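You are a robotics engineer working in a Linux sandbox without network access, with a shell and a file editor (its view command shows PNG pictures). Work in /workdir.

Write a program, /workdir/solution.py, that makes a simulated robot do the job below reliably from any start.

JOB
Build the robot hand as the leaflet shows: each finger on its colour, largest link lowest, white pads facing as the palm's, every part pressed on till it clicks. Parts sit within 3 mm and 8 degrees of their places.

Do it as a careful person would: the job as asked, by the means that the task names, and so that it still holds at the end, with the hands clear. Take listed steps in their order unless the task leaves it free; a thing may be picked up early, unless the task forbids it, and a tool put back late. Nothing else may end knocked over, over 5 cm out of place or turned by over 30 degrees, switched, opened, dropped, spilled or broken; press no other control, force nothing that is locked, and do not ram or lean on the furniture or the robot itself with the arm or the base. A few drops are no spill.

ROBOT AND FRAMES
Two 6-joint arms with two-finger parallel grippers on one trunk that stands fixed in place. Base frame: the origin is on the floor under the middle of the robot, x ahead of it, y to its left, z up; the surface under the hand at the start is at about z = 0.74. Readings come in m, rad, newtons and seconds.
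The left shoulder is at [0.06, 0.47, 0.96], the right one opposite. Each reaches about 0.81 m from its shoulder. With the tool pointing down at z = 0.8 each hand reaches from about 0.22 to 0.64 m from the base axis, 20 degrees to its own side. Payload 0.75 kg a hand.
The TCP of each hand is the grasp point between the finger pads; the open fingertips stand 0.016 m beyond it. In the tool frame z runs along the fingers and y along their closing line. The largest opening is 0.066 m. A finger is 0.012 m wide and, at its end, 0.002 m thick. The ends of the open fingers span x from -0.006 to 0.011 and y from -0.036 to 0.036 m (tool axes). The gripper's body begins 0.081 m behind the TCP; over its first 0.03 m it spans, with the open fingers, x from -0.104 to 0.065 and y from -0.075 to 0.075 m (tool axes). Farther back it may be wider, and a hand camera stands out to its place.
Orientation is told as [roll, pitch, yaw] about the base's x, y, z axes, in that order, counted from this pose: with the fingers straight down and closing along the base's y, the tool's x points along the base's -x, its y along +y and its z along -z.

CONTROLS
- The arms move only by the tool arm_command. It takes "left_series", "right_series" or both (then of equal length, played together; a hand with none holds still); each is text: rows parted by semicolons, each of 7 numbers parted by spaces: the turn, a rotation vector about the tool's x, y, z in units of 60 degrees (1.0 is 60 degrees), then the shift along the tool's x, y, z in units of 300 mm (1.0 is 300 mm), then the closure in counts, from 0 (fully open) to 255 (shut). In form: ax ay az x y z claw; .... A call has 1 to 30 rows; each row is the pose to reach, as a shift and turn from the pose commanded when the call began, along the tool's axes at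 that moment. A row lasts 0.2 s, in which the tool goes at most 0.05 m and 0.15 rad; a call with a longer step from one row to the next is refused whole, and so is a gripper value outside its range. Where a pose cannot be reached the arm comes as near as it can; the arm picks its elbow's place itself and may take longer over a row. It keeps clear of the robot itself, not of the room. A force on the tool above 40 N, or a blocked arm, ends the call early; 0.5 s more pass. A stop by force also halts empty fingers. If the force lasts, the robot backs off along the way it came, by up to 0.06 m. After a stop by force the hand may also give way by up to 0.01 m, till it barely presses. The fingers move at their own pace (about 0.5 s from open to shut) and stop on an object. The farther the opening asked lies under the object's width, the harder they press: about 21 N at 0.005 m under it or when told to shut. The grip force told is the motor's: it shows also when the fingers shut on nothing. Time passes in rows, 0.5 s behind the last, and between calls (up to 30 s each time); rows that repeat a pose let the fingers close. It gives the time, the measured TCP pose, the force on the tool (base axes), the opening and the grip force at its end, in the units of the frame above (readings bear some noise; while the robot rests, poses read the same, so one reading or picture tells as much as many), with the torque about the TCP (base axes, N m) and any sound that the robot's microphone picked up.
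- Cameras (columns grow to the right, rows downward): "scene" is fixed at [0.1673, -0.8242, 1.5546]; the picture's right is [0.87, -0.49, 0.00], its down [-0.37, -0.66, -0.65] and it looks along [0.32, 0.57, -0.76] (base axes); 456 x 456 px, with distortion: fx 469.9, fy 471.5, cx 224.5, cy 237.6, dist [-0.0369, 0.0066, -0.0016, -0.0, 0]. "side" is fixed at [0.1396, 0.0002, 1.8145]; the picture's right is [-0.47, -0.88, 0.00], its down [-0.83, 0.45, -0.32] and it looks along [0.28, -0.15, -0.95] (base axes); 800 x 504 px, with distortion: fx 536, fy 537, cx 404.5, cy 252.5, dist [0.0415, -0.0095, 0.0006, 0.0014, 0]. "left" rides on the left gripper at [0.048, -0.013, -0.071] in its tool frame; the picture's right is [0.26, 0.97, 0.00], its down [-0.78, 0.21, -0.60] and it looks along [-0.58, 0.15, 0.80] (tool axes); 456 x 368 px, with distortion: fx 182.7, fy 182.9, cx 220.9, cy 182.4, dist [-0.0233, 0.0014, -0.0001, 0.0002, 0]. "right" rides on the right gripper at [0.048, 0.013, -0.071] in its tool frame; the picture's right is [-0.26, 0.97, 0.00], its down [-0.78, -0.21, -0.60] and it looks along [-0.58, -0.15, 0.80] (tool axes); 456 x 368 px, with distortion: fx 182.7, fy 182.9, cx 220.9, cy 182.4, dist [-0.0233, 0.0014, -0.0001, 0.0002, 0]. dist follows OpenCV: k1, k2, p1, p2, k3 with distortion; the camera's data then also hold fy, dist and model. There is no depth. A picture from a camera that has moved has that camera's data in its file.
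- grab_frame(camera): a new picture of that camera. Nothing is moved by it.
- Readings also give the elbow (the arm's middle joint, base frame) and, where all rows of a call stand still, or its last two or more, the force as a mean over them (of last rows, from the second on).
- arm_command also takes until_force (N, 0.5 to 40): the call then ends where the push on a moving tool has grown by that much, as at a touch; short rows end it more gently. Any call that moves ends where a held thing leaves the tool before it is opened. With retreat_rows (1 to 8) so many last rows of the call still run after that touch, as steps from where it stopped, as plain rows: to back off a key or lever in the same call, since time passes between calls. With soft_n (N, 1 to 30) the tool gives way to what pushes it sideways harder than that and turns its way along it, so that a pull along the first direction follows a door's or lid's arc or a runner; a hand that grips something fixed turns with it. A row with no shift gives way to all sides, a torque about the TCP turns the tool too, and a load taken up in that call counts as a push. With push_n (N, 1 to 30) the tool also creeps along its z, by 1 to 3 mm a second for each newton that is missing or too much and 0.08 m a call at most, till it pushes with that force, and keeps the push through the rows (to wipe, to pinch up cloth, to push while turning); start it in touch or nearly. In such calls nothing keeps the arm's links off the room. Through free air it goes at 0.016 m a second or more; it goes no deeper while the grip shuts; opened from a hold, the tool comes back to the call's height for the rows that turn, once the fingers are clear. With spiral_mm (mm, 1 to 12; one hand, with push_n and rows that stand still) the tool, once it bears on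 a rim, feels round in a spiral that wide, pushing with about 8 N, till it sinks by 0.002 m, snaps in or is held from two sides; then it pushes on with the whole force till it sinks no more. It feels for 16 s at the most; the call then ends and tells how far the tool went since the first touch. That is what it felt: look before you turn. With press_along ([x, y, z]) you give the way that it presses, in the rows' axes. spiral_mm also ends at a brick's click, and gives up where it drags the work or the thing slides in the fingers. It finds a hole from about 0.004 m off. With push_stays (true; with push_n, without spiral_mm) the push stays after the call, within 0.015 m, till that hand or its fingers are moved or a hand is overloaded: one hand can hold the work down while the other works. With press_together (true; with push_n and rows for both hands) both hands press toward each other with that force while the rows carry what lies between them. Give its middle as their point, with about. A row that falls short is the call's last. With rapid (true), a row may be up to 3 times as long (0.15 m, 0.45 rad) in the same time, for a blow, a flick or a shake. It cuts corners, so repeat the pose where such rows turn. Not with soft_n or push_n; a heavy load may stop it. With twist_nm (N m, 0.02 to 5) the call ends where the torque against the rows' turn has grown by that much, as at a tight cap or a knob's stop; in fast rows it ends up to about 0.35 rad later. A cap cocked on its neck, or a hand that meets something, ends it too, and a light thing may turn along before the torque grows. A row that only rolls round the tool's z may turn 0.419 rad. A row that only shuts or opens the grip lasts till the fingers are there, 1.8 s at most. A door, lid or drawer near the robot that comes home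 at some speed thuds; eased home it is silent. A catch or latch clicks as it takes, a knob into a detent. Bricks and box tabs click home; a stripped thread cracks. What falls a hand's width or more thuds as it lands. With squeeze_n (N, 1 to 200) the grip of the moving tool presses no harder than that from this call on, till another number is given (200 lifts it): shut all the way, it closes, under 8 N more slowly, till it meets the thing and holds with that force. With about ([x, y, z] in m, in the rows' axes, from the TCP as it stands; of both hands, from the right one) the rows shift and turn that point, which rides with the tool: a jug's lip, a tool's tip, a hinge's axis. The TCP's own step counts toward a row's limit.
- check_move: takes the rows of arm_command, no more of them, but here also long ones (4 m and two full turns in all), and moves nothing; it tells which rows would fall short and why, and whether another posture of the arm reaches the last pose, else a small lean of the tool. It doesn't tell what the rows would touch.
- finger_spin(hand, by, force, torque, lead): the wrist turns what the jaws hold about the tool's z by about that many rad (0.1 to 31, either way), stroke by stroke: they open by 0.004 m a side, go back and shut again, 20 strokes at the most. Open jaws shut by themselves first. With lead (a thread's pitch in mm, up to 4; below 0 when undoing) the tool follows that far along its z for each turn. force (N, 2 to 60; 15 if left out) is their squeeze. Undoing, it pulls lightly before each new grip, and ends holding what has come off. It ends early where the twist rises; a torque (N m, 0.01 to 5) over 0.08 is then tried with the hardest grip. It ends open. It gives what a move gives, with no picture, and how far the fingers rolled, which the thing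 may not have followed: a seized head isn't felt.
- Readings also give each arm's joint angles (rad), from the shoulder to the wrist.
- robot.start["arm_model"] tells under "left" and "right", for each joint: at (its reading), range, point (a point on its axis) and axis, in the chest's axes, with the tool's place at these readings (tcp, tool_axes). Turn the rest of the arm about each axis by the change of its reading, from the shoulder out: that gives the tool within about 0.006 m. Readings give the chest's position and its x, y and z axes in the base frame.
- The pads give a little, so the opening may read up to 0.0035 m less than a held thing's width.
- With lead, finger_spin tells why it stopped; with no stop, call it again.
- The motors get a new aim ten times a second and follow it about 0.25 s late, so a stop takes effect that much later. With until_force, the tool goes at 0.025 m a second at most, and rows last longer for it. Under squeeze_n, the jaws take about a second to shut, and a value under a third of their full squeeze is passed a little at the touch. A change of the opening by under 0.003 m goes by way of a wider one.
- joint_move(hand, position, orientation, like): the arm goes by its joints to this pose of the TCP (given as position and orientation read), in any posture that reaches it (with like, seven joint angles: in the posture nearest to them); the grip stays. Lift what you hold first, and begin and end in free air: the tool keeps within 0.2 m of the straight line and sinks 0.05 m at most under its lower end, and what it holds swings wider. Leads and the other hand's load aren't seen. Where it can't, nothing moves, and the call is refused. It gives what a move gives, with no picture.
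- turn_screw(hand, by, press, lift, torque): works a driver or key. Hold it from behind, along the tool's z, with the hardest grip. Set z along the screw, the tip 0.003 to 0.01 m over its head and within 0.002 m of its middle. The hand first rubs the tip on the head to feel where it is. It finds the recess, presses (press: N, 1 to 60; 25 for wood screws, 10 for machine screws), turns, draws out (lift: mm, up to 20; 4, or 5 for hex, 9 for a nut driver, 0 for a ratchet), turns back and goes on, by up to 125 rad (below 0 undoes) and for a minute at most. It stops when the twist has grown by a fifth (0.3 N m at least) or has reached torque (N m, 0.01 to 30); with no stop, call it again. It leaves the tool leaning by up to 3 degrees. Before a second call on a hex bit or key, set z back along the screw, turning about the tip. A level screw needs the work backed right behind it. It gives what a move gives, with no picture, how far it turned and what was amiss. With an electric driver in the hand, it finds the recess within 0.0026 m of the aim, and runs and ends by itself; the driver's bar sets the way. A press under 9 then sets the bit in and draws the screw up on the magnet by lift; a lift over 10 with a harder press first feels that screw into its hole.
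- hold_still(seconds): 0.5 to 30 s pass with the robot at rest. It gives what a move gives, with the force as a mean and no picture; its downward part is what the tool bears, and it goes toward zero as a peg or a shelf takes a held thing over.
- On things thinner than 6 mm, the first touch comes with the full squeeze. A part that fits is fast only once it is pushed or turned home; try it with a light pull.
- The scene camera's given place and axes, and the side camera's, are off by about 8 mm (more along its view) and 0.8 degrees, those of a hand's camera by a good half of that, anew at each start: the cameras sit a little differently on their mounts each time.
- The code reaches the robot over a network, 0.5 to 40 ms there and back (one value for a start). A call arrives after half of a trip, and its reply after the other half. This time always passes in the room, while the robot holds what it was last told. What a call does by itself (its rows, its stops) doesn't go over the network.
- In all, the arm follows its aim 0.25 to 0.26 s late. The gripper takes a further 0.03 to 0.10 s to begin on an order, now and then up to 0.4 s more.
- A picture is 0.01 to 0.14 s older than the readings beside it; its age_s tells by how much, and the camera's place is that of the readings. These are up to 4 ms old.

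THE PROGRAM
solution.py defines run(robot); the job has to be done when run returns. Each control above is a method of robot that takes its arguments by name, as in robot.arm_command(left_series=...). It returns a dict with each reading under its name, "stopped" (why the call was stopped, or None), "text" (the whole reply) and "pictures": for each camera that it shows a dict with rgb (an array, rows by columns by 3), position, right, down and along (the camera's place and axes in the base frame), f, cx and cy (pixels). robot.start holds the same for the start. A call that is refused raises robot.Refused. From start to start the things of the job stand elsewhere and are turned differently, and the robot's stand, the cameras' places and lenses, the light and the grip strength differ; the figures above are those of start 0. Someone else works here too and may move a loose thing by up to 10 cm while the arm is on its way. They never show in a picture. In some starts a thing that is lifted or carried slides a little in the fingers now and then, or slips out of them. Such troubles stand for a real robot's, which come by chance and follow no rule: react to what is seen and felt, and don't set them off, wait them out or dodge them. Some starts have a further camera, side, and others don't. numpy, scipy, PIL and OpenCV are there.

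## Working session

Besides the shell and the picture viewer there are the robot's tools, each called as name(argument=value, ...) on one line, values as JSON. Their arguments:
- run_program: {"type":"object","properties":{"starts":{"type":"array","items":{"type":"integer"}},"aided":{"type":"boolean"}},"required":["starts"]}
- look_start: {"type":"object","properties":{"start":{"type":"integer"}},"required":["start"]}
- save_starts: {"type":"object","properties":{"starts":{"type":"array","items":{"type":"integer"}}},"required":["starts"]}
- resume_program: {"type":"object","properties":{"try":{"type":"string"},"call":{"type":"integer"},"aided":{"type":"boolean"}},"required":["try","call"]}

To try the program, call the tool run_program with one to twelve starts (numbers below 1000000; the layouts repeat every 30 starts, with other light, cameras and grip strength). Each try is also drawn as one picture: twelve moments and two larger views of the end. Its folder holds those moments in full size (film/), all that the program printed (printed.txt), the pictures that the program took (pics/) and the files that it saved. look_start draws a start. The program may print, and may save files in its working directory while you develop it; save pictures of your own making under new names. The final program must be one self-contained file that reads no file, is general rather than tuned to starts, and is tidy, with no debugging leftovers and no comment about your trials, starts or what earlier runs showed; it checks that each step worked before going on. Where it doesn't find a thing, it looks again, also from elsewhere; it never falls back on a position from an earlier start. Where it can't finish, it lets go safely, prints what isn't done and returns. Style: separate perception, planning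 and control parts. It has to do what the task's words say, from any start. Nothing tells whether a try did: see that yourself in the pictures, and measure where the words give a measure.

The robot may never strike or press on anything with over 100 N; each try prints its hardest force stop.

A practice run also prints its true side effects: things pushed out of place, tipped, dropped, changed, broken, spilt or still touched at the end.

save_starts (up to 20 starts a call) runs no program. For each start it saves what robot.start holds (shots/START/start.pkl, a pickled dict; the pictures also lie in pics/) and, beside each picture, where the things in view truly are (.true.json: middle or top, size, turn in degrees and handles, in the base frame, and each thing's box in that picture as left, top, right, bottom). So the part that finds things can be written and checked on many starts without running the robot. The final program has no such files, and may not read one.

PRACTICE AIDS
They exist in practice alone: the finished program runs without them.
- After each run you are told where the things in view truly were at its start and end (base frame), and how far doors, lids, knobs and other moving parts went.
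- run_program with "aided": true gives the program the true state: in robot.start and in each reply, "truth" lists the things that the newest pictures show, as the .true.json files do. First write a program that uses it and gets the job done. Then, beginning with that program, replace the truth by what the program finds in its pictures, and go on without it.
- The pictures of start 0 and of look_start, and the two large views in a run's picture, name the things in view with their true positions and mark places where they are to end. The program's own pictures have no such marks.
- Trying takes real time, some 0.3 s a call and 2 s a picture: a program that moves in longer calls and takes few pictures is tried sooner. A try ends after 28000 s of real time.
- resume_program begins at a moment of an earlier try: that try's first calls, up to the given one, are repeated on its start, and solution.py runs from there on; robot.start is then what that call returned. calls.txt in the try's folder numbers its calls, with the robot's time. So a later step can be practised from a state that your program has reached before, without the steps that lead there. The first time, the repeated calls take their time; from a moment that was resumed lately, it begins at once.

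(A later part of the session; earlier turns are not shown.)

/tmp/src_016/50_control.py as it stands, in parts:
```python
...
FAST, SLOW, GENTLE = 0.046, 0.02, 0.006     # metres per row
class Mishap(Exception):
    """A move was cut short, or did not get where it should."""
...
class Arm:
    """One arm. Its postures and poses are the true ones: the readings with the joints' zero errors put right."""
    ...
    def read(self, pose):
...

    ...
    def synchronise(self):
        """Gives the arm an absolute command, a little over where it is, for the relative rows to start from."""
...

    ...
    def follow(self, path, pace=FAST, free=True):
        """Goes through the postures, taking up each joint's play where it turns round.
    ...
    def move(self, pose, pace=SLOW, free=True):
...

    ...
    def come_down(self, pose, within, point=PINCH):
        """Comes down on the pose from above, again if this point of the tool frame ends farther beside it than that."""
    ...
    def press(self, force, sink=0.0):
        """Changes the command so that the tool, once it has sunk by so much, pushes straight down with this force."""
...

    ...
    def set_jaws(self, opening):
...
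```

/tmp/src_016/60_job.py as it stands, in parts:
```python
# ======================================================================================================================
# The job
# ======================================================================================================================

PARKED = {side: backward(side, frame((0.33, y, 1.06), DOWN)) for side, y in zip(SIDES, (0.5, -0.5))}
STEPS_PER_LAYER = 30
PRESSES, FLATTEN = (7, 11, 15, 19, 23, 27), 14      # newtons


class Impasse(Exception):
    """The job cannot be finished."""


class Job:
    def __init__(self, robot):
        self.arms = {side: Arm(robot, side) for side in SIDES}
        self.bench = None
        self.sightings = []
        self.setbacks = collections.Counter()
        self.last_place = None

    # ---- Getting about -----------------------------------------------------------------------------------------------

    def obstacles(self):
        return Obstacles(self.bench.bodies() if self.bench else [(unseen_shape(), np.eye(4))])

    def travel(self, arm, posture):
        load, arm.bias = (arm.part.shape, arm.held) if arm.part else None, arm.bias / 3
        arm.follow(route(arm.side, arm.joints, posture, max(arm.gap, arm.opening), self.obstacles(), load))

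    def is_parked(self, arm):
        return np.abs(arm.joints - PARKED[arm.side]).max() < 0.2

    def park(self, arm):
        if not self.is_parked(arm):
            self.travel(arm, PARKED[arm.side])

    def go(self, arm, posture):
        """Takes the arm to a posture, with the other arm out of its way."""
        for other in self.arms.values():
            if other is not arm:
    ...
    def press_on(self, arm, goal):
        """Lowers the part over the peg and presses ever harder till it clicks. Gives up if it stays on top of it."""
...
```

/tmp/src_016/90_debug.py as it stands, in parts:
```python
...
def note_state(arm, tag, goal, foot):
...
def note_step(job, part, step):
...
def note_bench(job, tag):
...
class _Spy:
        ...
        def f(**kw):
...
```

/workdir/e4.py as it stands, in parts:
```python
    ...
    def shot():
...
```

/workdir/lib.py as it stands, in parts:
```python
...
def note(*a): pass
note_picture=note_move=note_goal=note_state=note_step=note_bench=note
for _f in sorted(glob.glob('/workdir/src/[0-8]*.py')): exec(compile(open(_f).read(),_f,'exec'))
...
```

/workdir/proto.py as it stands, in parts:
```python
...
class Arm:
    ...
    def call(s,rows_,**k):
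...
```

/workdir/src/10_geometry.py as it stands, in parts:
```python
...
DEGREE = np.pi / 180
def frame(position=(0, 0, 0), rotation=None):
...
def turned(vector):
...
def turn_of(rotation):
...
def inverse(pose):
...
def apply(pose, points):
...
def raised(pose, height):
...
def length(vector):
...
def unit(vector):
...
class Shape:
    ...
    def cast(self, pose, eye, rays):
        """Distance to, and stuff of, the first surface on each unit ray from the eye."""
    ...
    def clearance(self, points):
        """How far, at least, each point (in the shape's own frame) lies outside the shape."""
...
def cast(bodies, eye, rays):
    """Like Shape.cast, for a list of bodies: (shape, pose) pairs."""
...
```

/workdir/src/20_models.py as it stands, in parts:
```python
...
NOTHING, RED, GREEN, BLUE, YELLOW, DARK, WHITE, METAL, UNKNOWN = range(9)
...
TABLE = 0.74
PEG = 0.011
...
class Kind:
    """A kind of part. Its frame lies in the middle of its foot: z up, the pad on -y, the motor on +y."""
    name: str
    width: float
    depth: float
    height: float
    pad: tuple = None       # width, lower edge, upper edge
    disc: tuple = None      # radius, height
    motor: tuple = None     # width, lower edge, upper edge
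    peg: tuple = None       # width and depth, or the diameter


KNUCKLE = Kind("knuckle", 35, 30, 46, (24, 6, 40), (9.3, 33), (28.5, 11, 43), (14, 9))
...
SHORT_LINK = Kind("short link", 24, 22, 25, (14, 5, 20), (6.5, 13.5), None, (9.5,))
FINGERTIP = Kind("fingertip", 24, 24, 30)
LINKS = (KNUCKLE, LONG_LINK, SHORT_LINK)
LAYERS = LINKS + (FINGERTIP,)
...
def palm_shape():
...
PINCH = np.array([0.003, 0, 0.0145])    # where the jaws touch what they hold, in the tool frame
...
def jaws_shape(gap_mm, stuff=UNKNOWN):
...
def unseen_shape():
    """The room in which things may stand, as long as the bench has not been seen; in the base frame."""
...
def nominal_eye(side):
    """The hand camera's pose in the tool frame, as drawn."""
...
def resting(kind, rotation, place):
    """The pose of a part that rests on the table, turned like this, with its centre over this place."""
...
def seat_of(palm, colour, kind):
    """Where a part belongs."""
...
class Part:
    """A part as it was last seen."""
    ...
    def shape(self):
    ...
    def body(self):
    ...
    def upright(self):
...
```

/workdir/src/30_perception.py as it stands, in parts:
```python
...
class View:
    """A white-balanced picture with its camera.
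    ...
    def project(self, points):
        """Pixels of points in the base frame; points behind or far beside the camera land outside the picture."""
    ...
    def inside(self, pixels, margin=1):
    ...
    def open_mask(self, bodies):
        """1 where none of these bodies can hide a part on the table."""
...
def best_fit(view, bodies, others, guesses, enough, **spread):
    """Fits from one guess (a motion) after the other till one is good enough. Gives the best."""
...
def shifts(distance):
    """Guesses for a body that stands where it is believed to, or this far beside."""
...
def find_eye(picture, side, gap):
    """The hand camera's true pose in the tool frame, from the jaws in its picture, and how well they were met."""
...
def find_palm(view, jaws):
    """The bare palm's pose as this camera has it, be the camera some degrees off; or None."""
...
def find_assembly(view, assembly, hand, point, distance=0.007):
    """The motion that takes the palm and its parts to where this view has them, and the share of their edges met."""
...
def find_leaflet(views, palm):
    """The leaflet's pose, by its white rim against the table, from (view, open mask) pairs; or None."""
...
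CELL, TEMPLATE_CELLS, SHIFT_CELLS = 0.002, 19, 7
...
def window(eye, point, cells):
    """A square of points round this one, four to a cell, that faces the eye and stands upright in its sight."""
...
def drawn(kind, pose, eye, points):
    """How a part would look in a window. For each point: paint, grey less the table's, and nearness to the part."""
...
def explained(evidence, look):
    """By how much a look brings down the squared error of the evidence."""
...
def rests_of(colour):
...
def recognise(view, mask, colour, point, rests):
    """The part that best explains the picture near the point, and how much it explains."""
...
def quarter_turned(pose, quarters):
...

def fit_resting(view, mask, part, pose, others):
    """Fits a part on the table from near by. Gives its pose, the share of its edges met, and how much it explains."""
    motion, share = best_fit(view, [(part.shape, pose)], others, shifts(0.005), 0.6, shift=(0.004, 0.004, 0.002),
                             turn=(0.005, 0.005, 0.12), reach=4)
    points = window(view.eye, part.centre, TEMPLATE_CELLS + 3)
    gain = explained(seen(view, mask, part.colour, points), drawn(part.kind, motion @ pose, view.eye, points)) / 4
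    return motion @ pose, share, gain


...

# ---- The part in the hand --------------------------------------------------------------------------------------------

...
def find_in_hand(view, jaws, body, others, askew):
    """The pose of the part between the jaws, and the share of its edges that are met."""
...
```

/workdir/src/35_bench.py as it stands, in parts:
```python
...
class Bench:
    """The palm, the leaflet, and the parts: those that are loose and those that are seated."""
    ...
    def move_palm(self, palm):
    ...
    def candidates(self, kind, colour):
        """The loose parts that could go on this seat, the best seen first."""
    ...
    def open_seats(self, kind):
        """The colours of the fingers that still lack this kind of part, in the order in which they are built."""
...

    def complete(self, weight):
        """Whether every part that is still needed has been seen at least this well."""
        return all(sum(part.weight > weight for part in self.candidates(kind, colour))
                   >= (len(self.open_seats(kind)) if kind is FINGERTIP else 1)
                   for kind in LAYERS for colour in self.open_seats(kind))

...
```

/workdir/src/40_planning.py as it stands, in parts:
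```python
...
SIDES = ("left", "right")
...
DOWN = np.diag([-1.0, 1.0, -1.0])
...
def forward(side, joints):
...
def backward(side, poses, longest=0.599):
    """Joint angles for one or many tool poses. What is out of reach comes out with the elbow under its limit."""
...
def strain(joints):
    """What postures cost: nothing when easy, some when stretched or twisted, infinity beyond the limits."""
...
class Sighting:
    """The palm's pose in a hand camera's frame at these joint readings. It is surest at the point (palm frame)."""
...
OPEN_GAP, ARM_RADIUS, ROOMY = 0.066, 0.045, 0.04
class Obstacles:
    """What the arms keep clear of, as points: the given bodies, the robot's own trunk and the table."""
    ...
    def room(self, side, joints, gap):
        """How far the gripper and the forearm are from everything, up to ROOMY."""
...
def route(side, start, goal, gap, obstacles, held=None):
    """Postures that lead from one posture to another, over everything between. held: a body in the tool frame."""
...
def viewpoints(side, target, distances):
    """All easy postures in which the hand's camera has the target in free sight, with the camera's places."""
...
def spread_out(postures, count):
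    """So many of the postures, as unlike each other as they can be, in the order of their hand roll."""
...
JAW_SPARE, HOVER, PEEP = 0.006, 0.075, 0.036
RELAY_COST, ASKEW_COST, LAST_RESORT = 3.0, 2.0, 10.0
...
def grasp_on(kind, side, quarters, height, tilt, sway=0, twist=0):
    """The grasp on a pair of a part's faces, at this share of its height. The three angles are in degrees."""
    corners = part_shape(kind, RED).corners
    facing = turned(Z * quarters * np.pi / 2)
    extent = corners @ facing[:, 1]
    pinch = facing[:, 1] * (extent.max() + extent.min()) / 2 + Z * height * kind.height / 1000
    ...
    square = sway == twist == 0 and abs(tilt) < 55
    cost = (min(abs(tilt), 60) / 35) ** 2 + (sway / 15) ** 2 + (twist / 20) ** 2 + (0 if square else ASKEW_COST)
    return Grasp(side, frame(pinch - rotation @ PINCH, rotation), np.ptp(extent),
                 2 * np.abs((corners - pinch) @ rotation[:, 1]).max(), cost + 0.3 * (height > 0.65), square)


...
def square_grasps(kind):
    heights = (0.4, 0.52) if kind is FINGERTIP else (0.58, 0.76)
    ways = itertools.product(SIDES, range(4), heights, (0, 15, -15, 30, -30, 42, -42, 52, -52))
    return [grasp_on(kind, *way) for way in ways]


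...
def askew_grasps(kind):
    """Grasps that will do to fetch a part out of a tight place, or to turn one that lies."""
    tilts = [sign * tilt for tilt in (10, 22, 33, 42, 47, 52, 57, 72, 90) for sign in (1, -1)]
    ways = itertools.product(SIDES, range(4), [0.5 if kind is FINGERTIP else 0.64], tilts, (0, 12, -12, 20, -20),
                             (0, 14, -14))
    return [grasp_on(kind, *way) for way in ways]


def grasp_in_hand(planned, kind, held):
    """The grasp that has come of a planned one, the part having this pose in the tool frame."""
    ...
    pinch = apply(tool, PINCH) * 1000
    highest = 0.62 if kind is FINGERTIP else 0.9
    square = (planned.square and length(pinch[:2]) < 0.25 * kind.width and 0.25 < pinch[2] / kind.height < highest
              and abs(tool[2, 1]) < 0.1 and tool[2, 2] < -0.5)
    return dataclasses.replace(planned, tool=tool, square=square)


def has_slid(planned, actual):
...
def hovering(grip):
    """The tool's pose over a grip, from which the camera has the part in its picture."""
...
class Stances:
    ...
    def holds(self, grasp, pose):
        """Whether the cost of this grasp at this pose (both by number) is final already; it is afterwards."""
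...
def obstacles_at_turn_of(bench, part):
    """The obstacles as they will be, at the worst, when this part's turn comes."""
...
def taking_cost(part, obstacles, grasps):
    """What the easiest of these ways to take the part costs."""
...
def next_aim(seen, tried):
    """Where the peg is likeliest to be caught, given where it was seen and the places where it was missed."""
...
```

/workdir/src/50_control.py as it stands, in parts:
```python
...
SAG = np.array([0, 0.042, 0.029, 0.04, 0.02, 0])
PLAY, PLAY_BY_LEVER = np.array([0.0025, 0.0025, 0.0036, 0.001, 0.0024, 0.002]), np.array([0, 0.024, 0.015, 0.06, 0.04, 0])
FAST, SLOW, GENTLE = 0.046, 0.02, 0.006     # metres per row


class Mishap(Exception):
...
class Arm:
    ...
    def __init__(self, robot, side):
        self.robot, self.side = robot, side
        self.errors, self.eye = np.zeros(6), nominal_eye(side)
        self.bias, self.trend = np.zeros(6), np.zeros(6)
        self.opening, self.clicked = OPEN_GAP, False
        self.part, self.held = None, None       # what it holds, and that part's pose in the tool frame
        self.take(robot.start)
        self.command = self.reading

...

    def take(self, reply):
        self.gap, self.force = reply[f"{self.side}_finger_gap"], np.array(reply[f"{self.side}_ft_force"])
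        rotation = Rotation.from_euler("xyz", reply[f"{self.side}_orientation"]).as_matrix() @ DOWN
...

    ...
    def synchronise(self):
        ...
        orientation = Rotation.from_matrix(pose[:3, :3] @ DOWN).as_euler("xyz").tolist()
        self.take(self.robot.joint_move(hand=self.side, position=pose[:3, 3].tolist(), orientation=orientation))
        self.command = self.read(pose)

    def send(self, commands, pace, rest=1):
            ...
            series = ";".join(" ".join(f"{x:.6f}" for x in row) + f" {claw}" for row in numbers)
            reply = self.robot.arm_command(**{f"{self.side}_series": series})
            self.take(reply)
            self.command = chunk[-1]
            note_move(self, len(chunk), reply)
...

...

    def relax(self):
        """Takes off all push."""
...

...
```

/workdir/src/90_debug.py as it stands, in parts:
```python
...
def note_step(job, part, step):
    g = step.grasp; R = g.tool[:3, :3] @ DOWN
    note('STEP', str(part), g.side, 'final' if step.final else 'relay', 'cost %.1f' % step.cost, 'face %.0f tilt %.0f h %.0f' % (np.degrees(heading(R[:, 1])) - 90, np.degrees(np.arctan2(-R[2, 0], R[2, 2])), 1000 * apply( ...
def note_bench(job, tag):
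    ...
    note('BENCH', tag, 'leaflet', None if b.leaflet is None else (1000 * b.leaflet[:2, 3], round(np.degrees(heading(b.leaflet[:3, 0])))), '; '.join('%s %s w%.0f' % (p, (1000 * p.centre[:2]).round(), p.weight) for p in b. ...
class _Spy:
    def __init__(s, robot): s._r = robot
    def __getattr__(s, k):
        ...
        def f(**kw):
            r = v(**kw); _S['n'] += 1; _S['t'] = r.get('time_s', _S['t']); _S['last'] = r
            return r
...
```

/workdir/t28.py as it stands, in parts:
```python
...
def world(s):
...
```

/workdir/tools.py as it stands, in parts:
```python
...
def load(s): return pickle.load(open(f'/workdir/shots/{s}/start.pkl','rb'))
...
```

```bash
cd /workdir && cat > ed.py <<'EOF'
class F:
    def __init__(s,name):
        import glob; s.p=glob.glob(f'/workdir/src/{name}*')[0]; s.t=open(s.p).read()
    def sub(s,a,b):
        assert s.t.count(a)==1,(s.t.count(a),a); s.t=s.t.replace(a,b); return s
    def between(s,a,b,new):
        assert s.t.count(a)==1,(s.t.count(a),a); i=s.t.index(a); j=s.t.index(b,i) if b else len(s.t); s.t=s.t[:i]+new+s.t[j:]; return s
    def __enter__(s): return s
    def __exit__(s,e,*a):
        if not e: open(s.p,'w').write(s.t)
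EOF
python - <<'EOF'
from ed import F
with F('20') as f:
    f.sub('''    peg: tuple = None       # width and depth, or the diameter
''','''    peg: tuple = None       # width and depth, or the diameter
    grips: tuple = (0.58, 0.76)     # at what shares of its height it is held, the better first
''').sub('Kind("fingertip", 24, 24, 30)','Kind("fingertip", 24, 24, 30, grips=(0.4, 0.52))')
with F('40') as f:
    f.sub('''    cost = (min(abs(tilt), 60) / 35) ** 2 + (sway / 15) ** 2 + (twist / 20) ** 2 + (0 if square else ASKEW_COST)
''','''    cost = ((min(abs(tilt), 60) / 35) ** 2 + (sway / 15) ** 2 + (twist / 20) ** 2 + 0.3 * (height != kind.grips[0])
            + (0 if square else ASKEW_COST))
''').sub('cost + 0.3 * (height > 0.65), square)','cost, square)')
    f.sub('''    heights = (0.4, 0.52) if kind is FINGERTIP else (0.58, 0.76)
    ways = itertools.product(SIDES, range(4), heights,''','''    ways = itertools.product(SIDES, range(4), kind.grips,''')
    f.sub('''[0.5 if kind is FINGERTIP else 0.64], tilts, (0, 12, -12, 20, -20),
                             (0, 14, -14))''','''[np.mean(kind.grips)], tilts, (0, 12, -12, 20, -20), (0, 14, -14))''')
    f.sub('''    highest = 0.62 if kind is FINGERTIP else 0.9
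    square = (planned.square and length(pinch[:2]) < 0.25 * kind.width and 0.25 < pinch[2] / kind.height < highest
              and abs(tool[2, 1]) < 0.1 and tool[2, 2] < -0.5)''','''    square = (planned.square and length(pinch[:2]) < 0.25 * kind.width and abs(tool[2, 1]) < 0.1 and tool[2, 2] < -0.5
              and 0.2 < pinch[2] / kind.height < kind.grips[1] + 0.14)''')
with F('30') as f:
    f.between('def fit_resting(','# ---- The part in the hand','''def fit_resting(view, shape, pose, others, guesses=(np.eye(4),)):
    """Fits a part on the table from near by. Gives its pose and the share of its edges that are met."""
    motion, share = best_fit(view, [(shape, pose)], others, guesses, 0.6, shift=(0.004, 0.004, 0.002),
                             turn=(0.005, 0.005, 0.12), reach=4)
    return motion @ pose, share


def weigh(view, mask, part, options):
    """How much of the picture round a part each option explains; an option is a kind and a pose."""
    points = window(view.eye, part.centre, TEMPLATE_CELLS + 3)
    evidence = seen(view, mask, part.colour, points)
    return np.array([explained(evidence, drawn(kind, pose, view.eye, points)) / 4 for kind, pose in options])


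def examine(view, mask, part, others):
    """Fits a part from near by, in the quarter turn that all looks so far speak for. Gives the share of edges met."""
    fits = [fit_resting(view, part.shape, part.pose, others, shifts(0.005))]
    if part.upright and part.kind is not FINGERTIP:
        fits += [fit_resting(view, part.shape, quarter_turned(fits[0][0], turn), others) for turn in (1, 2, 3)]
        gains = weigh(view, mask, part, [(part.kind, pose) for pose, _ in fits])
        note("examine", str(part), part.votes, gains - gains.max(), np.array([100 * f[1] for f in fits]))
        votes = np.maximum(part.votes, -50) + np.maximum(gains - gains.max(), -40)
        fits, part.votes = fits[votes.argmax():], np.roll(votes - votes.max(), -votes.argmax())
    part.pose, share = fits[0]
    return share


def identify(looks, part):
    """Settles what a part is and how it rests, from close looks: (view, open mask, other bodies) triples."""
    options = [recognise(view, mask, part.colour, part.centre, [rest])[1]
               for view, mask, _ in looks for rest in rests_of(part.colour)]
    totals = 0
    for view, mask, others in looks:
        fits = [(option.kind, fit_resting(view, *option.body, others, shifts(0.004))[0]) for option in options]
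        totals = totals + weigh(view, mask, part, fits) * [1 if option.upright else 0.98 for option in options]
    note("identify", [o.kind.name[:2] for o in options], totals)
    part.kind, part.pose = fits[totals.argmax()]
    part.votes, part.doubtful, part.studied = np.zeros(4), False, True
    for view, mask, others in looks:
        examine(view, mask, part, others)


''')
with F('50') as f:
    f.sub('''PLAY, PLAY_BY_LEVER = np.array([0.0025, 0.0025, 0.0036, 0.001, 0.0024, 0.002]), np.array([0, 0.024, 0.015, 0.06, 0.04, 0])
''','''PLAY = np.array([0.0025, 0.0025, 0.0036, 0.001, 0.0024, 0.002])
PLAY_BY_LEVER = np.array([0, 0.024, 0.015, 0.06, 0.04, 0])
''')
    f.sub('''        self.errors, self.eye = np.zeros(6), nominal_eye(side)
''','''        self.errors, self.eye = np.zeros(6), nominal_eye(side)
        self.mount, self.mount_share = self.eye, 0.0
''')
    f.sub('''        self.part, self.held = None, None       # what it holds, and that part's pose in the tool frame
''','''        self.part, self.grasp, self.held = None, None, None     # what it holds, how, and that pose in the tool frame
''')
    f.sub('''    def take(self, reply):
''','''    def call(self, control, **arguments):
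        try:
            reply = control(**arguments)
        except self.robot.Refused as refusal:
            raise Mishap(refusal) from refusal
        self.take(reply)
        return reply

    def take(self, reply):
''')
    f.sub('''        self.take(self.robot.joint_move(hand=self.side, position=pose[:3, 3].tolist(), orientation=orientation))
        self.command = self.read(pose)
''','''        self.call(self.robot.joint_move, hand=self.side, position=pose[:3, 3].tolist(), orientation=orientation,
                  like=np.insert(self.reading, 2, 0).tolist())
        self.command = self.read(pose)
''')
    f.sub('''            reply = self.robot.arm_command(**{f"{self.side}_series": series})
            self.take(reply)
''','''            reply = self.call(self.robot.arm_command, **{f"{self.side}_series": series})
''')
    f.sub('''    def relax(self):''','''    def press_on(self, goal):
        """Lowers the held part over its peg and presses ever harder. Whether it clicked; it gives up on the rim."""
        foot, self.clicked = self.held[:3, 3], False
        self.come_down(raised(goal, PEG + 0.005), 0.0012, foot)
        note_state(self, "above", goal, foot)
        self.move(raised(goal, 0.005), GENTLE, free=False)
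        note_state(self, "on peg", goal, foot)
        lowest = self.miss(goal, foot)
        for force in PRESSES:
            self.press(force, np.clip(lowest[2], 0, 0.003))
            note_state(self, f"press {force} {self.clicked}", goal, foot)
            miss = self.miss(goal, foot)
            if self.clicked:
                self.press(FLATTEN)
                note_state(self, "flatten", goal, foot)
                return True
            if length(miss[:2]) > 0.006 or miss[2] < -0.007:
                break
            if miss[2] < lowest[2] - 0.001:
                lowest = miss
            elif miss[2] > (0.0045 if force > 16 else 0.007) or length((miss - lowest)[:2]) > 0.002 and miss[2] > 0.003:
                break
        return False

    def relax(self):''')
    f.sub('''     # metres per row
''','''     # metres per row
PRESSES, FLATTEN = (7, 11, 15, 19, 23, 27), 14      # newtons
''')
open('src/60_job.py','w').write('''# ======================================================================================================================
# The job
# ======================================================================================================================

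PARKED = {side: backward(side, frame((0.33, y, 1.06), DOWN)) for side, y in zip(SIDES, (0.5, -0.5))}
STEPS_PER_LAYER, PROBES = 36, 7
RIM = PEG - 0.0005      # how high over its seat a part bears on the top of the peg
SURE_VOTES = 16


class Impasse(Exception):
    """The job cannot be finished."""


class Job:
    def __init__(self, robot):
        self.arms = {side: Arm(robot, side) for side in SIDES}
        self.bench = None
        self.sightings = []
        self.setbacks = collections.Counter()
        self.last_place = None

    # ---- Getting about -----------------------------------------------------------------------------------------------

    def obstacles(self):
        return Obstacles(self.bench.bodies() if self.bench else [(unseen_shape(), np.eye(4))])

    def travel(self, arm, posture):
        load, arm.bias = (arm.part.shape, arm.held) if arm.part else None, arm.bias / 3
        arm.follow(route(arm.side, arm.joints, posture, max(arm.gap, arm.opening), self.obstacles(), load))

    def is_parked(self, arm):
        return np.abs(arm.joints - PARKED[arm.side]).max() < 0.2

    def park(self, arm):
        if not self.is_parked(arm):
            self.travel(arm, PARKED[arm.side])

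    def go(self, arm, posture):
        """Takes the arm to a posture, with the other arm out of its way."""
        for other in self.arms.values():
            if other is not arm:
                self.park(other)
        self.travel(arm, posture)

    # ---- Looking -----------------------------------------------------------------------------------------------------

    def look_at(self, target, distances, slope=25 * DEGREE, bearing=None):
        """Brings a camera to see the target, at about this slope from the upright. Gives the arm, or None."""
        options = []
        for arm in self.arms.values():
            postures, eyes = viewpoints(arm.side, target, distances)
            sights = unit(eyes - target)
            costs = (strain(postures) + 0.3 * np.abs(postures - arm.joints).max(1) + 0.3 * self.is_parked(arm)
                     + 2 * np.abs(np.arccos(sights[:, 2]) - slope) + 3 * length(eyes - target))
            if bearing is not None:
                costs -= 4 * np.abs(sights @ bearing)
            options += zip(costs, itertools.repeat(arm), postures, eyes)
        obstacles = self.obstacles()
        screens = [body for body in self.bench.bodies() if length(body[1][:3, 3] - target) > 0.04] if self.bench else []
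        for _, arm, posture, eye in sorted(options, key=lambda option: option[0])[:250]:
            hidden = cast(screens, eye, unit(target - eye)[None])[0][0] < length(target - eye) - 0.02
            if not hidden and obstacles.room(arm.side, posture, OPEN_GAP) > 0.025:
                arm.opening = OPEN_GAP
                self.go(arm, posture)
                return arm
        return None

    def observe(self, arm):
        view = arm.view()
        return view, self.bench.observe(view, arm.bodies)

    def shoot_palm(self, arm, shots):
        """Takes a picture for the survey. Gives the palm's pose if it shows the palm."""
        picture = arm.picture()
        if arm.mount_share < 0.97:
            mount, share = find_eye(picture, arm.side, arm.gap)
            if share > arm.mount_share:
                arm.eye, arm.mount, arm.mount_share = mount, mount, share
        view = View(picture, arm.tool @ arm.eye)
        palm = find_palm(view, arm.jaws)
        shots.append((arm, arm.reading, view, palm is not None))
        if palm is not None:
            self.sightings.append(Sighting(arm.side, arm.reading, inverse(view.camera) @ palm, palm_shape().centre))
        return palm

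    def circle_palm(self):
        """Finds the palm, and looks at it from many sides with both hands. Gives the shots."""
        shots = []
        for y, x in itertools.product((-0.05, 0.15, -0.25, 0.35, -0.45), (0.42, 0.32)):
            arm = self.look_at(np.array([x, y, TABLE + 0.06]), (0.3, 0.38))
            palm = self.shoot_palm(arm, shots) if arm else None
            if palm is not None:
                break
        else:
            raise Impasse("the palm is not to be seen")
        obstacles = self.obstacles()
        for arm in sorted(self.arms.values(), key=self.is_parked):
            postures, _ = viewpoints(arm.side, apply(palm, palm_shape().centre), (0.24, 0.32))
            postures = postures[[obstacles.room(arm.side, posture, OPEN_GAP) > 0.025 for posture in postures]]
            for posture in spread_out(postures, 8):
                self.go(arm, posture)
                self.shoot_palm(arm, shots)
        return shots

    def survey(self):
        """Finds the cameras' mounts, the palm, the joints' zero errors, the leaflet and the parts."""
        def posed(arm, reading, view):
            tool = forward(arm.side, reading + arm.errors)
            view.camera = tool @ arm.eye
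            return view, [(jaws_shape(round(OPEN_GAP * 1000)), tool)]

        for arm in self.arms.values():
            arm.synchronise()
        shots = self.circle_palm()
        palm, middle = self.calibrate(), palm_shape().centre
        for arm, reading, view, _ in [shot for shot in shots if not shot[3]]:
            view, hand = posed(arm, reading, view)
            motion, share = find_assembly(view, [(palm_shape(), palm)], hand, apply(palm, middle), 0.012)
            if share > 0.6 and view.inside(view.project(apply(palm, middle))):
                self.sightings.append(Sighting(arm.side, reading, inverse(view.camera) @ motion @ palm, middle))
        palm = self.calibrate()
        views = [posed(*shot[:3]) for shot in shots]
        leaflet = find_leaflet([(view, view.open_mask(hand + [(palm_shape(), palm)])) for view, hand in views], palm)
        self.bench = Bench(palm, leaflet)
        for view, hand in views:
            self.bench.observe(view, hand)
        self.last_place = palm[:3, 3]
        self.search(lambda: self.bench.complete(3))
        note_bench(self, "survey")

    def calibrate(self):
        errors, eyes, palm = calibrate(self.sightings, {side: arm.mount for side, arm in self.arms.items()})
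        for side, arm in self.arms.items():
            arm.errors, arm.eye = errors[side], eyes[side]
        if self.bench:
            self.bench.move_palm(palm)
        note_calibration(self, palm)
        return palm

    def search(self, found):
        """Looks at the places on the table that have not been sighted, the nearest first, till found() holds."""
        bench = self.bench
        while not found() and not bench.sighted.all():
            cell = np.where(bench.sighted, np.inf, length(bench.cells - self.last_place)).argmin()
            bench.sighted[cell], place = True, bench.cells[cell]
            covered = min(shape.clearance(apply(inverse(pose), [place]))[0] for shape, pose in bench.fixtures) < 0.01
            arm = None if covered else self.look_at(place, (0.26, 0.34))
            if arm:
                self.observe(arm)

    def study(self, part):
        """Looks at a part slantwise from two sides, to tell for sure what it is and how it rests."""
        looks, bearing = [], part.pose[:3, 1 if part.upright else 2]
        for _ in range(2):
            arm = self.look_at(part.centre, (0.15, 0.19, 0.25), 45 * DEGREE, bearing)
            if arm is None:
                break
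            view, mask = self.observe(arm)
            if part not in self.bench.loose:
                return
            looks.append((view, mask, [arm.jaws] + self.bench.bodies(but=part)))
            bearing = unit(np.cross(Z, view.eye - part.centre))
        if looks:
            identify(looks, part)
        part.doubtful, part.studied = False, True
        note("studied", str(part), 1000 * part.centre, part.upright, part.votes)

    def look_in_hand(self, arm, view, others):
        """Finds how the part sits in the jaws now."""
        pose, share = find_in_hand(view, *arm.bodies, others, not arm.grasp.square)
        note_in_hand(arm, pose, share)
        if share > 0.4:
            arm.held = inverse(arm.tool) @ pose
        arm.grasp = grasp_in_hand(arm.grasp, arm.part.kind, arm.held)

    def look_at_seat(self, arm, seat):
        """Finds how the part sits in the jaws, and where its seat is: by all that is built, then by its support."""
        bench, view = self.bench, arm.view()
        offset, share = find_assembly(view, bench.assembly, arm.bodies, seat[:3, 3])
        note("assembly", share, 1000 * (offset @ seat - seat)[:3, 3], np.degrees(turn_of(offset[:3, :3])))
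        if share > 0.7:
            point = apply(inverse(bench.palm), seat[:3, 3])
            self.sightings.append(Sighting(arm.side, arm.reading, inverse(view.camera) @ offset @ bench.palm, point))
        bodies = [(shape, offset @ pose) for shape, pose in bench.assembly]
        self.look_in_hand(arm, view, bodies)
        below = [i for i, part in enumerate(bench.seated, 1) if length((part.pose - seat)[:2, 3]) < 0.02]
        if below:
            lean, share = best_fit(view, [bodies.pop(below[-1])], arm.bodies + bodies, shifts(0.004), 0.7,
                                   shift=(0.003, 0.003, 0.001), turn=(0.025, 0.025, 0.015), reach=6, pivot=seat[:3, 3])
            note("support", share, 1000 * (lean @ offset @ seat - offset @ seat)[:3, 3], np.degrees(turn_of(lean[:3, :3])))
            offset = lean @ offset if share > 0.5 else offset
        return frame(apply(offset, seat[:3, 3]), turned(Z * turn_of(offset[:3, :3])[2]) @ seat[:3, :3])

    # ---- Handling a part ---------------------------------------------------------------------------------------------

    def plan(self, part, colour, later=None, keep=None, held=None):
        def surcharge(grasp):
            return self.setbacks[grasp] + 0.2 * self.is_parked(self.arms[grasp.side]) - 0.6 * (grasp is keep)

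        return plan(self.bench, part, seat_of(self.bench.palm, colour, part.kind), surcharge, held, later)

    def approach(self, part, colour, step, later):
        """Hovers over the part and plans anew from what the camera shows, till the plan holds. Gives it, or None."""
        name = str(part)
        for _ in range(4):
            arm = self.arms[step.grasp.side]
            posture = backward(arm.side, hovering(step.source @ step.grasp.tool))
            arm.opening = OPEN_GAP if self.obstacles().room(arm.side, posture, OPEN_GAP) > 0.008 else step.grasp.gap
            self.go(arm, posture)
            part.weight *= 0.3
            view, mask = self.observe(arm)
            if part not in self.bench.loose or str(part) != name:
                return None
            share = examine(view, mask, part, [arm.jaws] + self.bench.bodies(but=part))
            unsure = part.upright and part.kind is not FINGERTIP and part.votes[1:].max() > -SURE_VOTES
            if part.doubtful or not part.studied and (unsure or share < 0.5):
                note("doubt", name, part.doubtful, unsure, share)
                self.study(part)
                return None
            if share < 0.3:
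                self.setbacks[step.grasp] += 1
            step = self.plan(part, colour, later, keep=step.grasp)
            if step is None:
                return None
            off = inverse(arm.tool) @ hovering(step.source @ step.grasp.tool)
            near = step.grasp.side == arm.side and length(off[:3, 3]) < 0.025 and length(turn_of(off[:3, :3])) < 0.3
            if share >= 0.3 and near:
                return step
        return None

    def pick(self, arm, part, step):
        grip = step.source @ step.grasp.tool
        note_step(self, part, step)
        top = apply(part.pose, part.shape.corners)[:, 2].max() - apply(grip, PINCH)[2]
        arm.opening = step.grasp.gap
        arm.come_down(raised(grip, max(top - 0.006, 0.015)), 0.0025)
        arm.move(grip, GENTLE, free=False)
        note_state(arm, "grip", grip, PINCH)
        if arm.miss(grip)[2] > 0.006:
            raise Mishap("the jaws came down on something")
        arm.set_jaws(0)
        if not step.grasp.width - 0.0035 < arm.gap < step.grasp.span + 0.002:
            raise Mishap("the jaws did not meet the part's width")
        self.bench.loose.remove(part)
        arm.part, arm.grasp, arm.held = part, step.grasp, inverse(arm.tool) @ step.source
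        arm.held[1, 3] = inverse(step.grasp.tool)[1, 3]
        arm.move(raised(grip, HOVER))

    def let_go(self, arm, height):
        arm.relax()
        arm.part = None
        arm.set_jaws(arm.grasp.gap)
        arm.move(raised(arm.tool, height))

    def put_down(self, arm, spot):
        part, goal = arm.part, spot @ inverse(arm.held)
        arm.move(raised(goal, 0.01))
        arm.move(raised(goal, -0.002), GENTLE, free=False)
        note_state(arm, "down", goal, arm.held[:3, 3])
        part.pose = resting(part.kind, spot[:3, :3], apply(arm.tool @ arm.held, part.shape.centre))
        part.doubtful, part.studied, self.last_place = not part.upright, False, part.centre
        self.bench.loose.append(part)
        self.let_go(arm, HOVER)

    def seat(self, arm, seat, seen):
        """Feels for the peg round the place where the seat was seen, till the part clicks on. Whether it did."""
        part, tried, rim = arm.part, [], None
        for _ in range(PROBES):
            goal, foot = seen @ inverse(arm.held), arm.held[:3, 3]
            if rim is not None:
                ray = unit(arm.tool[:3, :3] @ (arm.eye[:3, 3] - foot))
                rise = np.clip(apply(rim, foot)[2] - seen[2, 3] - RIM, -0.004, 0.004)
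                aim = next_aim(seen[:3, 3] + rise * ray / max(ray[2], 0.7), [apply(tool, foot) for tool in tried])
                goal = frame(aim - seen[:3, 3]) @ goal
                note("retry", 1000 * rise, 1000 * (aim - seen[:3, 3]))
            if arm.press_on(goal):
                part.pose = seat
                self.bench.seated.append(part)
                self.let_go(arm, PEEP)
                return True
            rim = arm.tool
            tried.append(raised(goal, 0))
            arm.move(raised(goal, 0.022))
            seen = self.look_at_seat(arm, seat)
            if not arm.grasp.square:
                break
        arm.move(raised(arm.tool, PEEP))
        return False

    def deliver(self, arm, colour, step, later=None):
        """Brings the held part to the step's target; to another, if it has slid, won't click or the spot is taken."""
        part = arm.part
        for _ in range(6):
            if step is None:
                break
            goal = step.target @ inverse(arm.held)
            self.go(arm, backward(arm.side, raised(goal, PEEP) if step.final else hovering(goal)))
            if step.final:
                seen = self.look_at_seat(arm, step.target)
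                if not has_slid(step.grasp, arm.grasp):
                    if self.seat(arm, step.target, seen):
                        return
                    self.setbacks[step.grasp] += 1
                    arm.grasp.square = False
            else:
                view = arm.view()
                self.look_in_hand(arm, view, self.bench.bodies())
                self.bench.observe(view, arm.bodies)
                if not has_slid(step.grasp, arm.grasp) and self.obstacles().clearance(part.shape, step.target) > 0.015:
                    return self.put_down(arm, step.target)
            step = self.plan(part, colour, later, held=arm.grasp)
            note("replanned", step and (step.final, step.cost))
        raise Mishap("there is no place for the held part")

    def carry(self, part, colour, step, later=None):
        """Takes the part one step further."""
        self.last_place = part.centre
        step = self.approach(part, colour, step, later)
        if step:
            arm = self.arms[step.grasp.side]
            try:
                self.pick(arm, part, step)
            except Mishap:
                self.setbacks[step.grasp] += 1
                part.doubtful = True
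                if arm.part is None:
                    arm.opening = step.grasp.gap
                raise
            self.deliver(arm, colour, step, later)

    def recover(self):
        """After a mishap: frees the arms, and stands down the part that one may still hold."""
        self.bench.tumbled = True
        for arm in self.arms.values():
            if arm.part and arm.gap < arm.grasp.width - 0.008:
                self.last_place, arm.part = arm.tool[:3, 3], None
            if not self.is_parked(arm):
                arm.set_jaws(arm.opening)
                arm.move(raised(arm.tool, 0.04), free=False)
                arm.synchronise()
        for arm in self.arms.values():
            if arm.part:
                arm.grasp = dataclasses.replace(arm.grasp, square=False)
                colour = self.bench.fingers_for(arm.part)[0]
                self.deliver(arm, colour, self.plan(arm.part, colour, held=arm.grasp))

    def attempt(self, task, *arguments):
        """Does a task; after a mishap, brings the arms back into a state from which work can go on."""
        for action in [functools.partial(task, *arguments)] + [self.recover] * 4:
            try:
                return action()
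            except Mishap as mishap:
                note("MISHAP", mishap)
                last = mishap
        raise Impasse(last)

    # ---- The order of work -------------------------------------------------------------------------------------------

    def make_room(self):
        """Moves away one part that the growing fingers would put out of reach. Whether there was none."""
        bench = self.bench
        for part in sorted(bench.wanted(), key=lambda part: -part.weight):
            if length(part.centre - bench.palm[:3, 3]) > 0.3:
                continue
            later, now = obstacles_at_turn_of(bench, part), Obstacles(bench.bodies(but=part))
            cost = taking_cost(part, later, square_grasps(part.kind))
            if cost > 2.5 and cost >= taking_cost(part, now, square_grasps(part.kind)) + 1:
                note("room", str(part), 1000 * part.centre, float(cost), float(part.weight))
                colour = bench.fingers_for(part)[0]
                step = self.plan(part, colour, later)
                if step:
                    self.carry(part, colour, step, later)
                    return False
                if not part.studied:
                    self.study(part)
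                    return False
        return True

    def clear_round(self, part):
        """Moves away the nearest loose part that can be taken, if one is near. Whether one was."""
        bench = self.bench
        for other in sorted(bench.wanted(), key=lambda other: length(other.centre - part.centre)):
            if other is not part and length(other.centre - part.centre) < 0.14:
                colour, later = bench.fingers_for(other)[0], Obstacles(bench.bodies(but=other))
                step = self.plan(other, colour, later)
                if step:
                    self.carry(other, colour, step, later)
                    return True
        return False

    def advance(self, kind):
        """Does the next thing for this layer."""
        bench = self.bench
        for colour in bench.open_seats(kind):
            steps = [(self.plan(part, colour), part) for part in bench.candidates(kind, colour)]
            steps = [(step, part) for step, part in steps if step]
            if steps:
                step, part = min(steps, key=lambda pair: pair[0].cost)
                return self.study(part) if part.doubtful else self.carry(part, colour, step)
            if not bench.candidates(kind, colour):
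                return self.look_for(kind, colour)
        stuck = [part for part in bench.wanted() if part.kind is kind]
        for part in stuck:
            if not part.studied:
                return self.study(part)
        if not any(self.clear_round(part) for part in stuck):
            raise Impasse(f"the {stuck[0]} cannot be reached")

    def look_for(self, kind, colour):
        """Searches the table for a part that is missing; then has a closer look at all that might be it."""
        bench = self.bench
        bench.sighted[:], bench.tumbled = False, True
        self.search(lambda: bench.candidates(kind, colour))
        for part in list(bench.loose):
            alike_in_colour = part.colour == (WHITE if kind is FINGERTIP else colour)
            if alike_in_colour and part in bench.loose and not bench.candidates(kind, colour):
                self.study(part)
        if not bench.candidates(kind, colour):
            self.setbacks[kind, colour] += 1
            if self.setbacks[kind, colour] > 1:
                raise Impasse(f"a {Part(kind, colour, None)} cannot be found")

    def build(self):
        self.survey()
        for kind in LAYERS:
            for _ in range(STEPS_PER_LAYER // 3):
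                if self.attempt(self.make_room):
                    break
            for _ in range(STEPS_PER_LAYER):
                if self.bench.open_seats(kind):
                    self.attempt(self.advance, kind)
            if self.bench.open_seats(kind):
                raise Impasse(f"not every {kind.name} would go on")
            self.calibrate()
            note_bench(self, kind.name)

    def finish(self):
        for arm in self.arms.values():
            self.park(arm)


def run(robot):
    job = Job(robot)
    try:
        job.build()
        print("The hand is built.")
    except Impasse as impasse:
        print(f"Not done: {impasse}.")
    job.finish()
''')
with F('35') as f:
    f.sub('''    def complete(self, weight):''','''    def fingers_for(self, part):
        return [colour for colour in self.open_seats(part.kind) if part.colour in (colour, WHITE)]

    def wanted(self):
        """The loose parts that have a seat waiting."""
        return [part for part in self.loose
                if any(part in self.candidates(part.kind, colour) for colour in self.fingers_for(part))]

    def complete(self, weight):''')
with F('60') as f:
    f.sub("tried.append(raised(goal, 0))","tried.append(goal)")
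with F('90') as f:
    f.sub('''class _Spy:''','''def note_in_hand(arm, pose, share):
    h = inverse(arm.tool) @ pose; c = arm.part.shape.centre
    note('in hand', float(share), 1000 * (apply(h, c) - apply(arm.held, c)), np.degrees(turn_of(h[:3, :3] @ arm.held[:3, :3].T)), 'gap %.1f' % (1000 * arm.gap))
def note_calibration(job, palm):
    r = collections.defaultdict(list)
    for s in job.sightings:
        a = job.arms[s.side]; r[s.side].append(1000 * length(apply(forward(s.side, s.reading + a.errors) @ a.eye @ s.palm, s.point) - apply(palm, s.point)))
    note('calibrated', *['%s n%d med %.1f max %.1f %s' % (k[0], len(v), np.median(v), max(v), np.degrees(job.arms[k].errors)) for k, v in r.items()], 1000 * palm[:3, 3])
class _Spy:''')
    f.sub('''            r = v(**kw); _S['n'] += 1;''','''            if _S['n'] > 900: raise RuntimeError('call cap')
            r = v(**kw); _S['n'] += 1;''')
    f.sub("'upright' if part.upright else 'LYING', part.votes)","'' if g.square else 'ASKEW %s' % g.tool[:3, 1].round(2).tolist(), 'upright' if part.upright else 'LYING', part.votes)")
EOF
sed -i 's/note_step=note_bench=note/note_step=note_bench=note_in_hand=note_calibration=note/' lib.py
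cat > t29.py <<'EOF'
from t28 import *
LF=pickle.load(open('leaflets.pkl','rb'))
def sim(s):
    palm,P=world(s); B=Bench(palm,LF[s]); B.loose=P; t0=time.time(); out=''; worst=0
    tilt=lambda st:'%.0f%s'%(np.degrees(np.arccos(-st.grasp.tool[2,2])),'' if st.grasp.square else '*')
    for kind in LAYERS:
        out+=' |'
        for p in B.wanted():
            if length(p.centre-palm[:3,3])<0.3:
                later=obstacles_at_turn_of(B,p); a=taking_cost(p,later,square_grasps(p.kind))
                if a>2.5:
                  c=taking_cost(p,Obstacles(B.bodies(but=p)),square_grasps(p.kind))
                  if a>=c+1:
                    st=plan(B,p,seat_of(palm,B.fingers_for(p)[0],p.kind),lambda g:0,None,later)
                    out+=' [%s %.1f/%.1f %s]'%(p.kind.name[:2],c,a,'%s c%.1f'%(tilt(st),st.cost) if st else 'NONE')
                    if st: p.pose=st.target
        n=0
        while B.open_seats(kind) and n<14:
            n+=1
            for c in B.open_seats(kind):
                steps=[(plan(B,p,seat_of(palm,c,kind),lambda g:0),p) for p in B.candidates(kind,c)]; steps=[x for x in steps if x[0]]
                if steps: break
            if not steps: out+=' STUCK'; B.loose=[p for p in B.loose if p.kind is not kind]; break
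            st,p=min(steps,key=lambda x:x[0].cost); p.pose=st.target
            if st.final: B.loose.remove(p); B.seated.append(p); out+=' %s%s'%(st.grasp.side[0].upper(),tilt(st)); worst=max(worst,st.cost)
            else: out+=' %s%s>'%(st.grasp.side[0],tilt(st))
    print(s,'worst %.1f t %.0f'%(worst,time.time()-t0),out,flush=True)
if __name__=='__main__':
    for s in map(int,sys.argv[1:]): sim(s)
EOF
export OMP_NUM_THREADS=1; (python t29.py 2 3 9 1 0 5 > o1.txt &  python t29.py 13 29 7 11 25 26 > o2.txt; wait); cat o1.txt o2.txt | sort -n
```

```text
0 worst 2.9 t 6  | R30 R0 l0> R0 R0 | R0 R15 R0 R0 | R0 R15 l15> R0 R0 | R0 R0 R15 L42
1 worst 2.6 t 40  | [fi 1.9/15.5 15 c4.9] l0> R15 R0 L42 R30 | R0 R15 R15 r42> R30 | r30> R0 R15 L42 R30 | R0 R15 L42 r30> R30
2 worst 2.6 t 18  | [sh 14.8/inf 35* c9.9] l30> R0 R15 L30 R30 | R0 R15 R30 R42 | l15> R15 R30 R30 R42 | R0 R30 L30 l30> L30
3 worst 2.1 t 14  | [fi inf/inf 47 c7.6] l0> R15 R15 r0> R30 R30 | R0 r15> R15 R30 R42 | l0> R15 R30 L42 R42 | R15 R15 R30 L30
5 worst 3.7 t 13  | [sh 0.9/inf 30 c4.1] R30 R0 L42 R0 | R0 R0 R0 R15 | R0 R15 L42 R15 | R0 R0 R42 L52
7 worst 2.2 t 9  | [sh 1.0/inf 30 c4.2] l0> R30 R30 l15> R30 R15 | R0 r30> R0 R15 R15 | R0 l0> R0 R15 R15 | R0 R15 R30 l0> R15
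9 worst 2.6 t 19  | l30> R0 R15 R15 R30 | R0 R0 R30 R15 | R0 l42> R0 R15 R15 | R0 R15 R42 L42
11 worst 3.4 t 6  | [sh 1.6/inf 15 c4.6] l0> R15 R15 R0 R15 | R0 R0 R0 R0 | R0 R30 l15> R15 R42 | R0 R0 R0 R15
13 worst 3.3 t 10  | [sh inf/inf 22 c5.9] l15> R0 R0 l15> R15 R15 | R0 l15> R0 R15 R15 | R15 R0 l0> R15 R15 | R0 R15 L52 L42
25 worst 3.5 t 12  | l30> R0 R15 l15> R30 r15> L15 | R0 R15 R30 R42 | l0> R15 L42 r15> R30 R42 | R15 R30 L30 L15
26 worst 2.2 t 20  | [kn 0.0/3.4 0 c3.1] R0 R15 R15 R0 | R0 R0 R0 R0 | l30> R0 R0 L42 R0 | R0 R0 R15 l15> R0
29 worst 3.6 t 12  | [sh inf/inf 33* c7.7] R30 R0 R15 L52 | R0 R0 R15 R15 | R0 l15> R0 l15> R15 R15 | R0 R15 L30 L30
```

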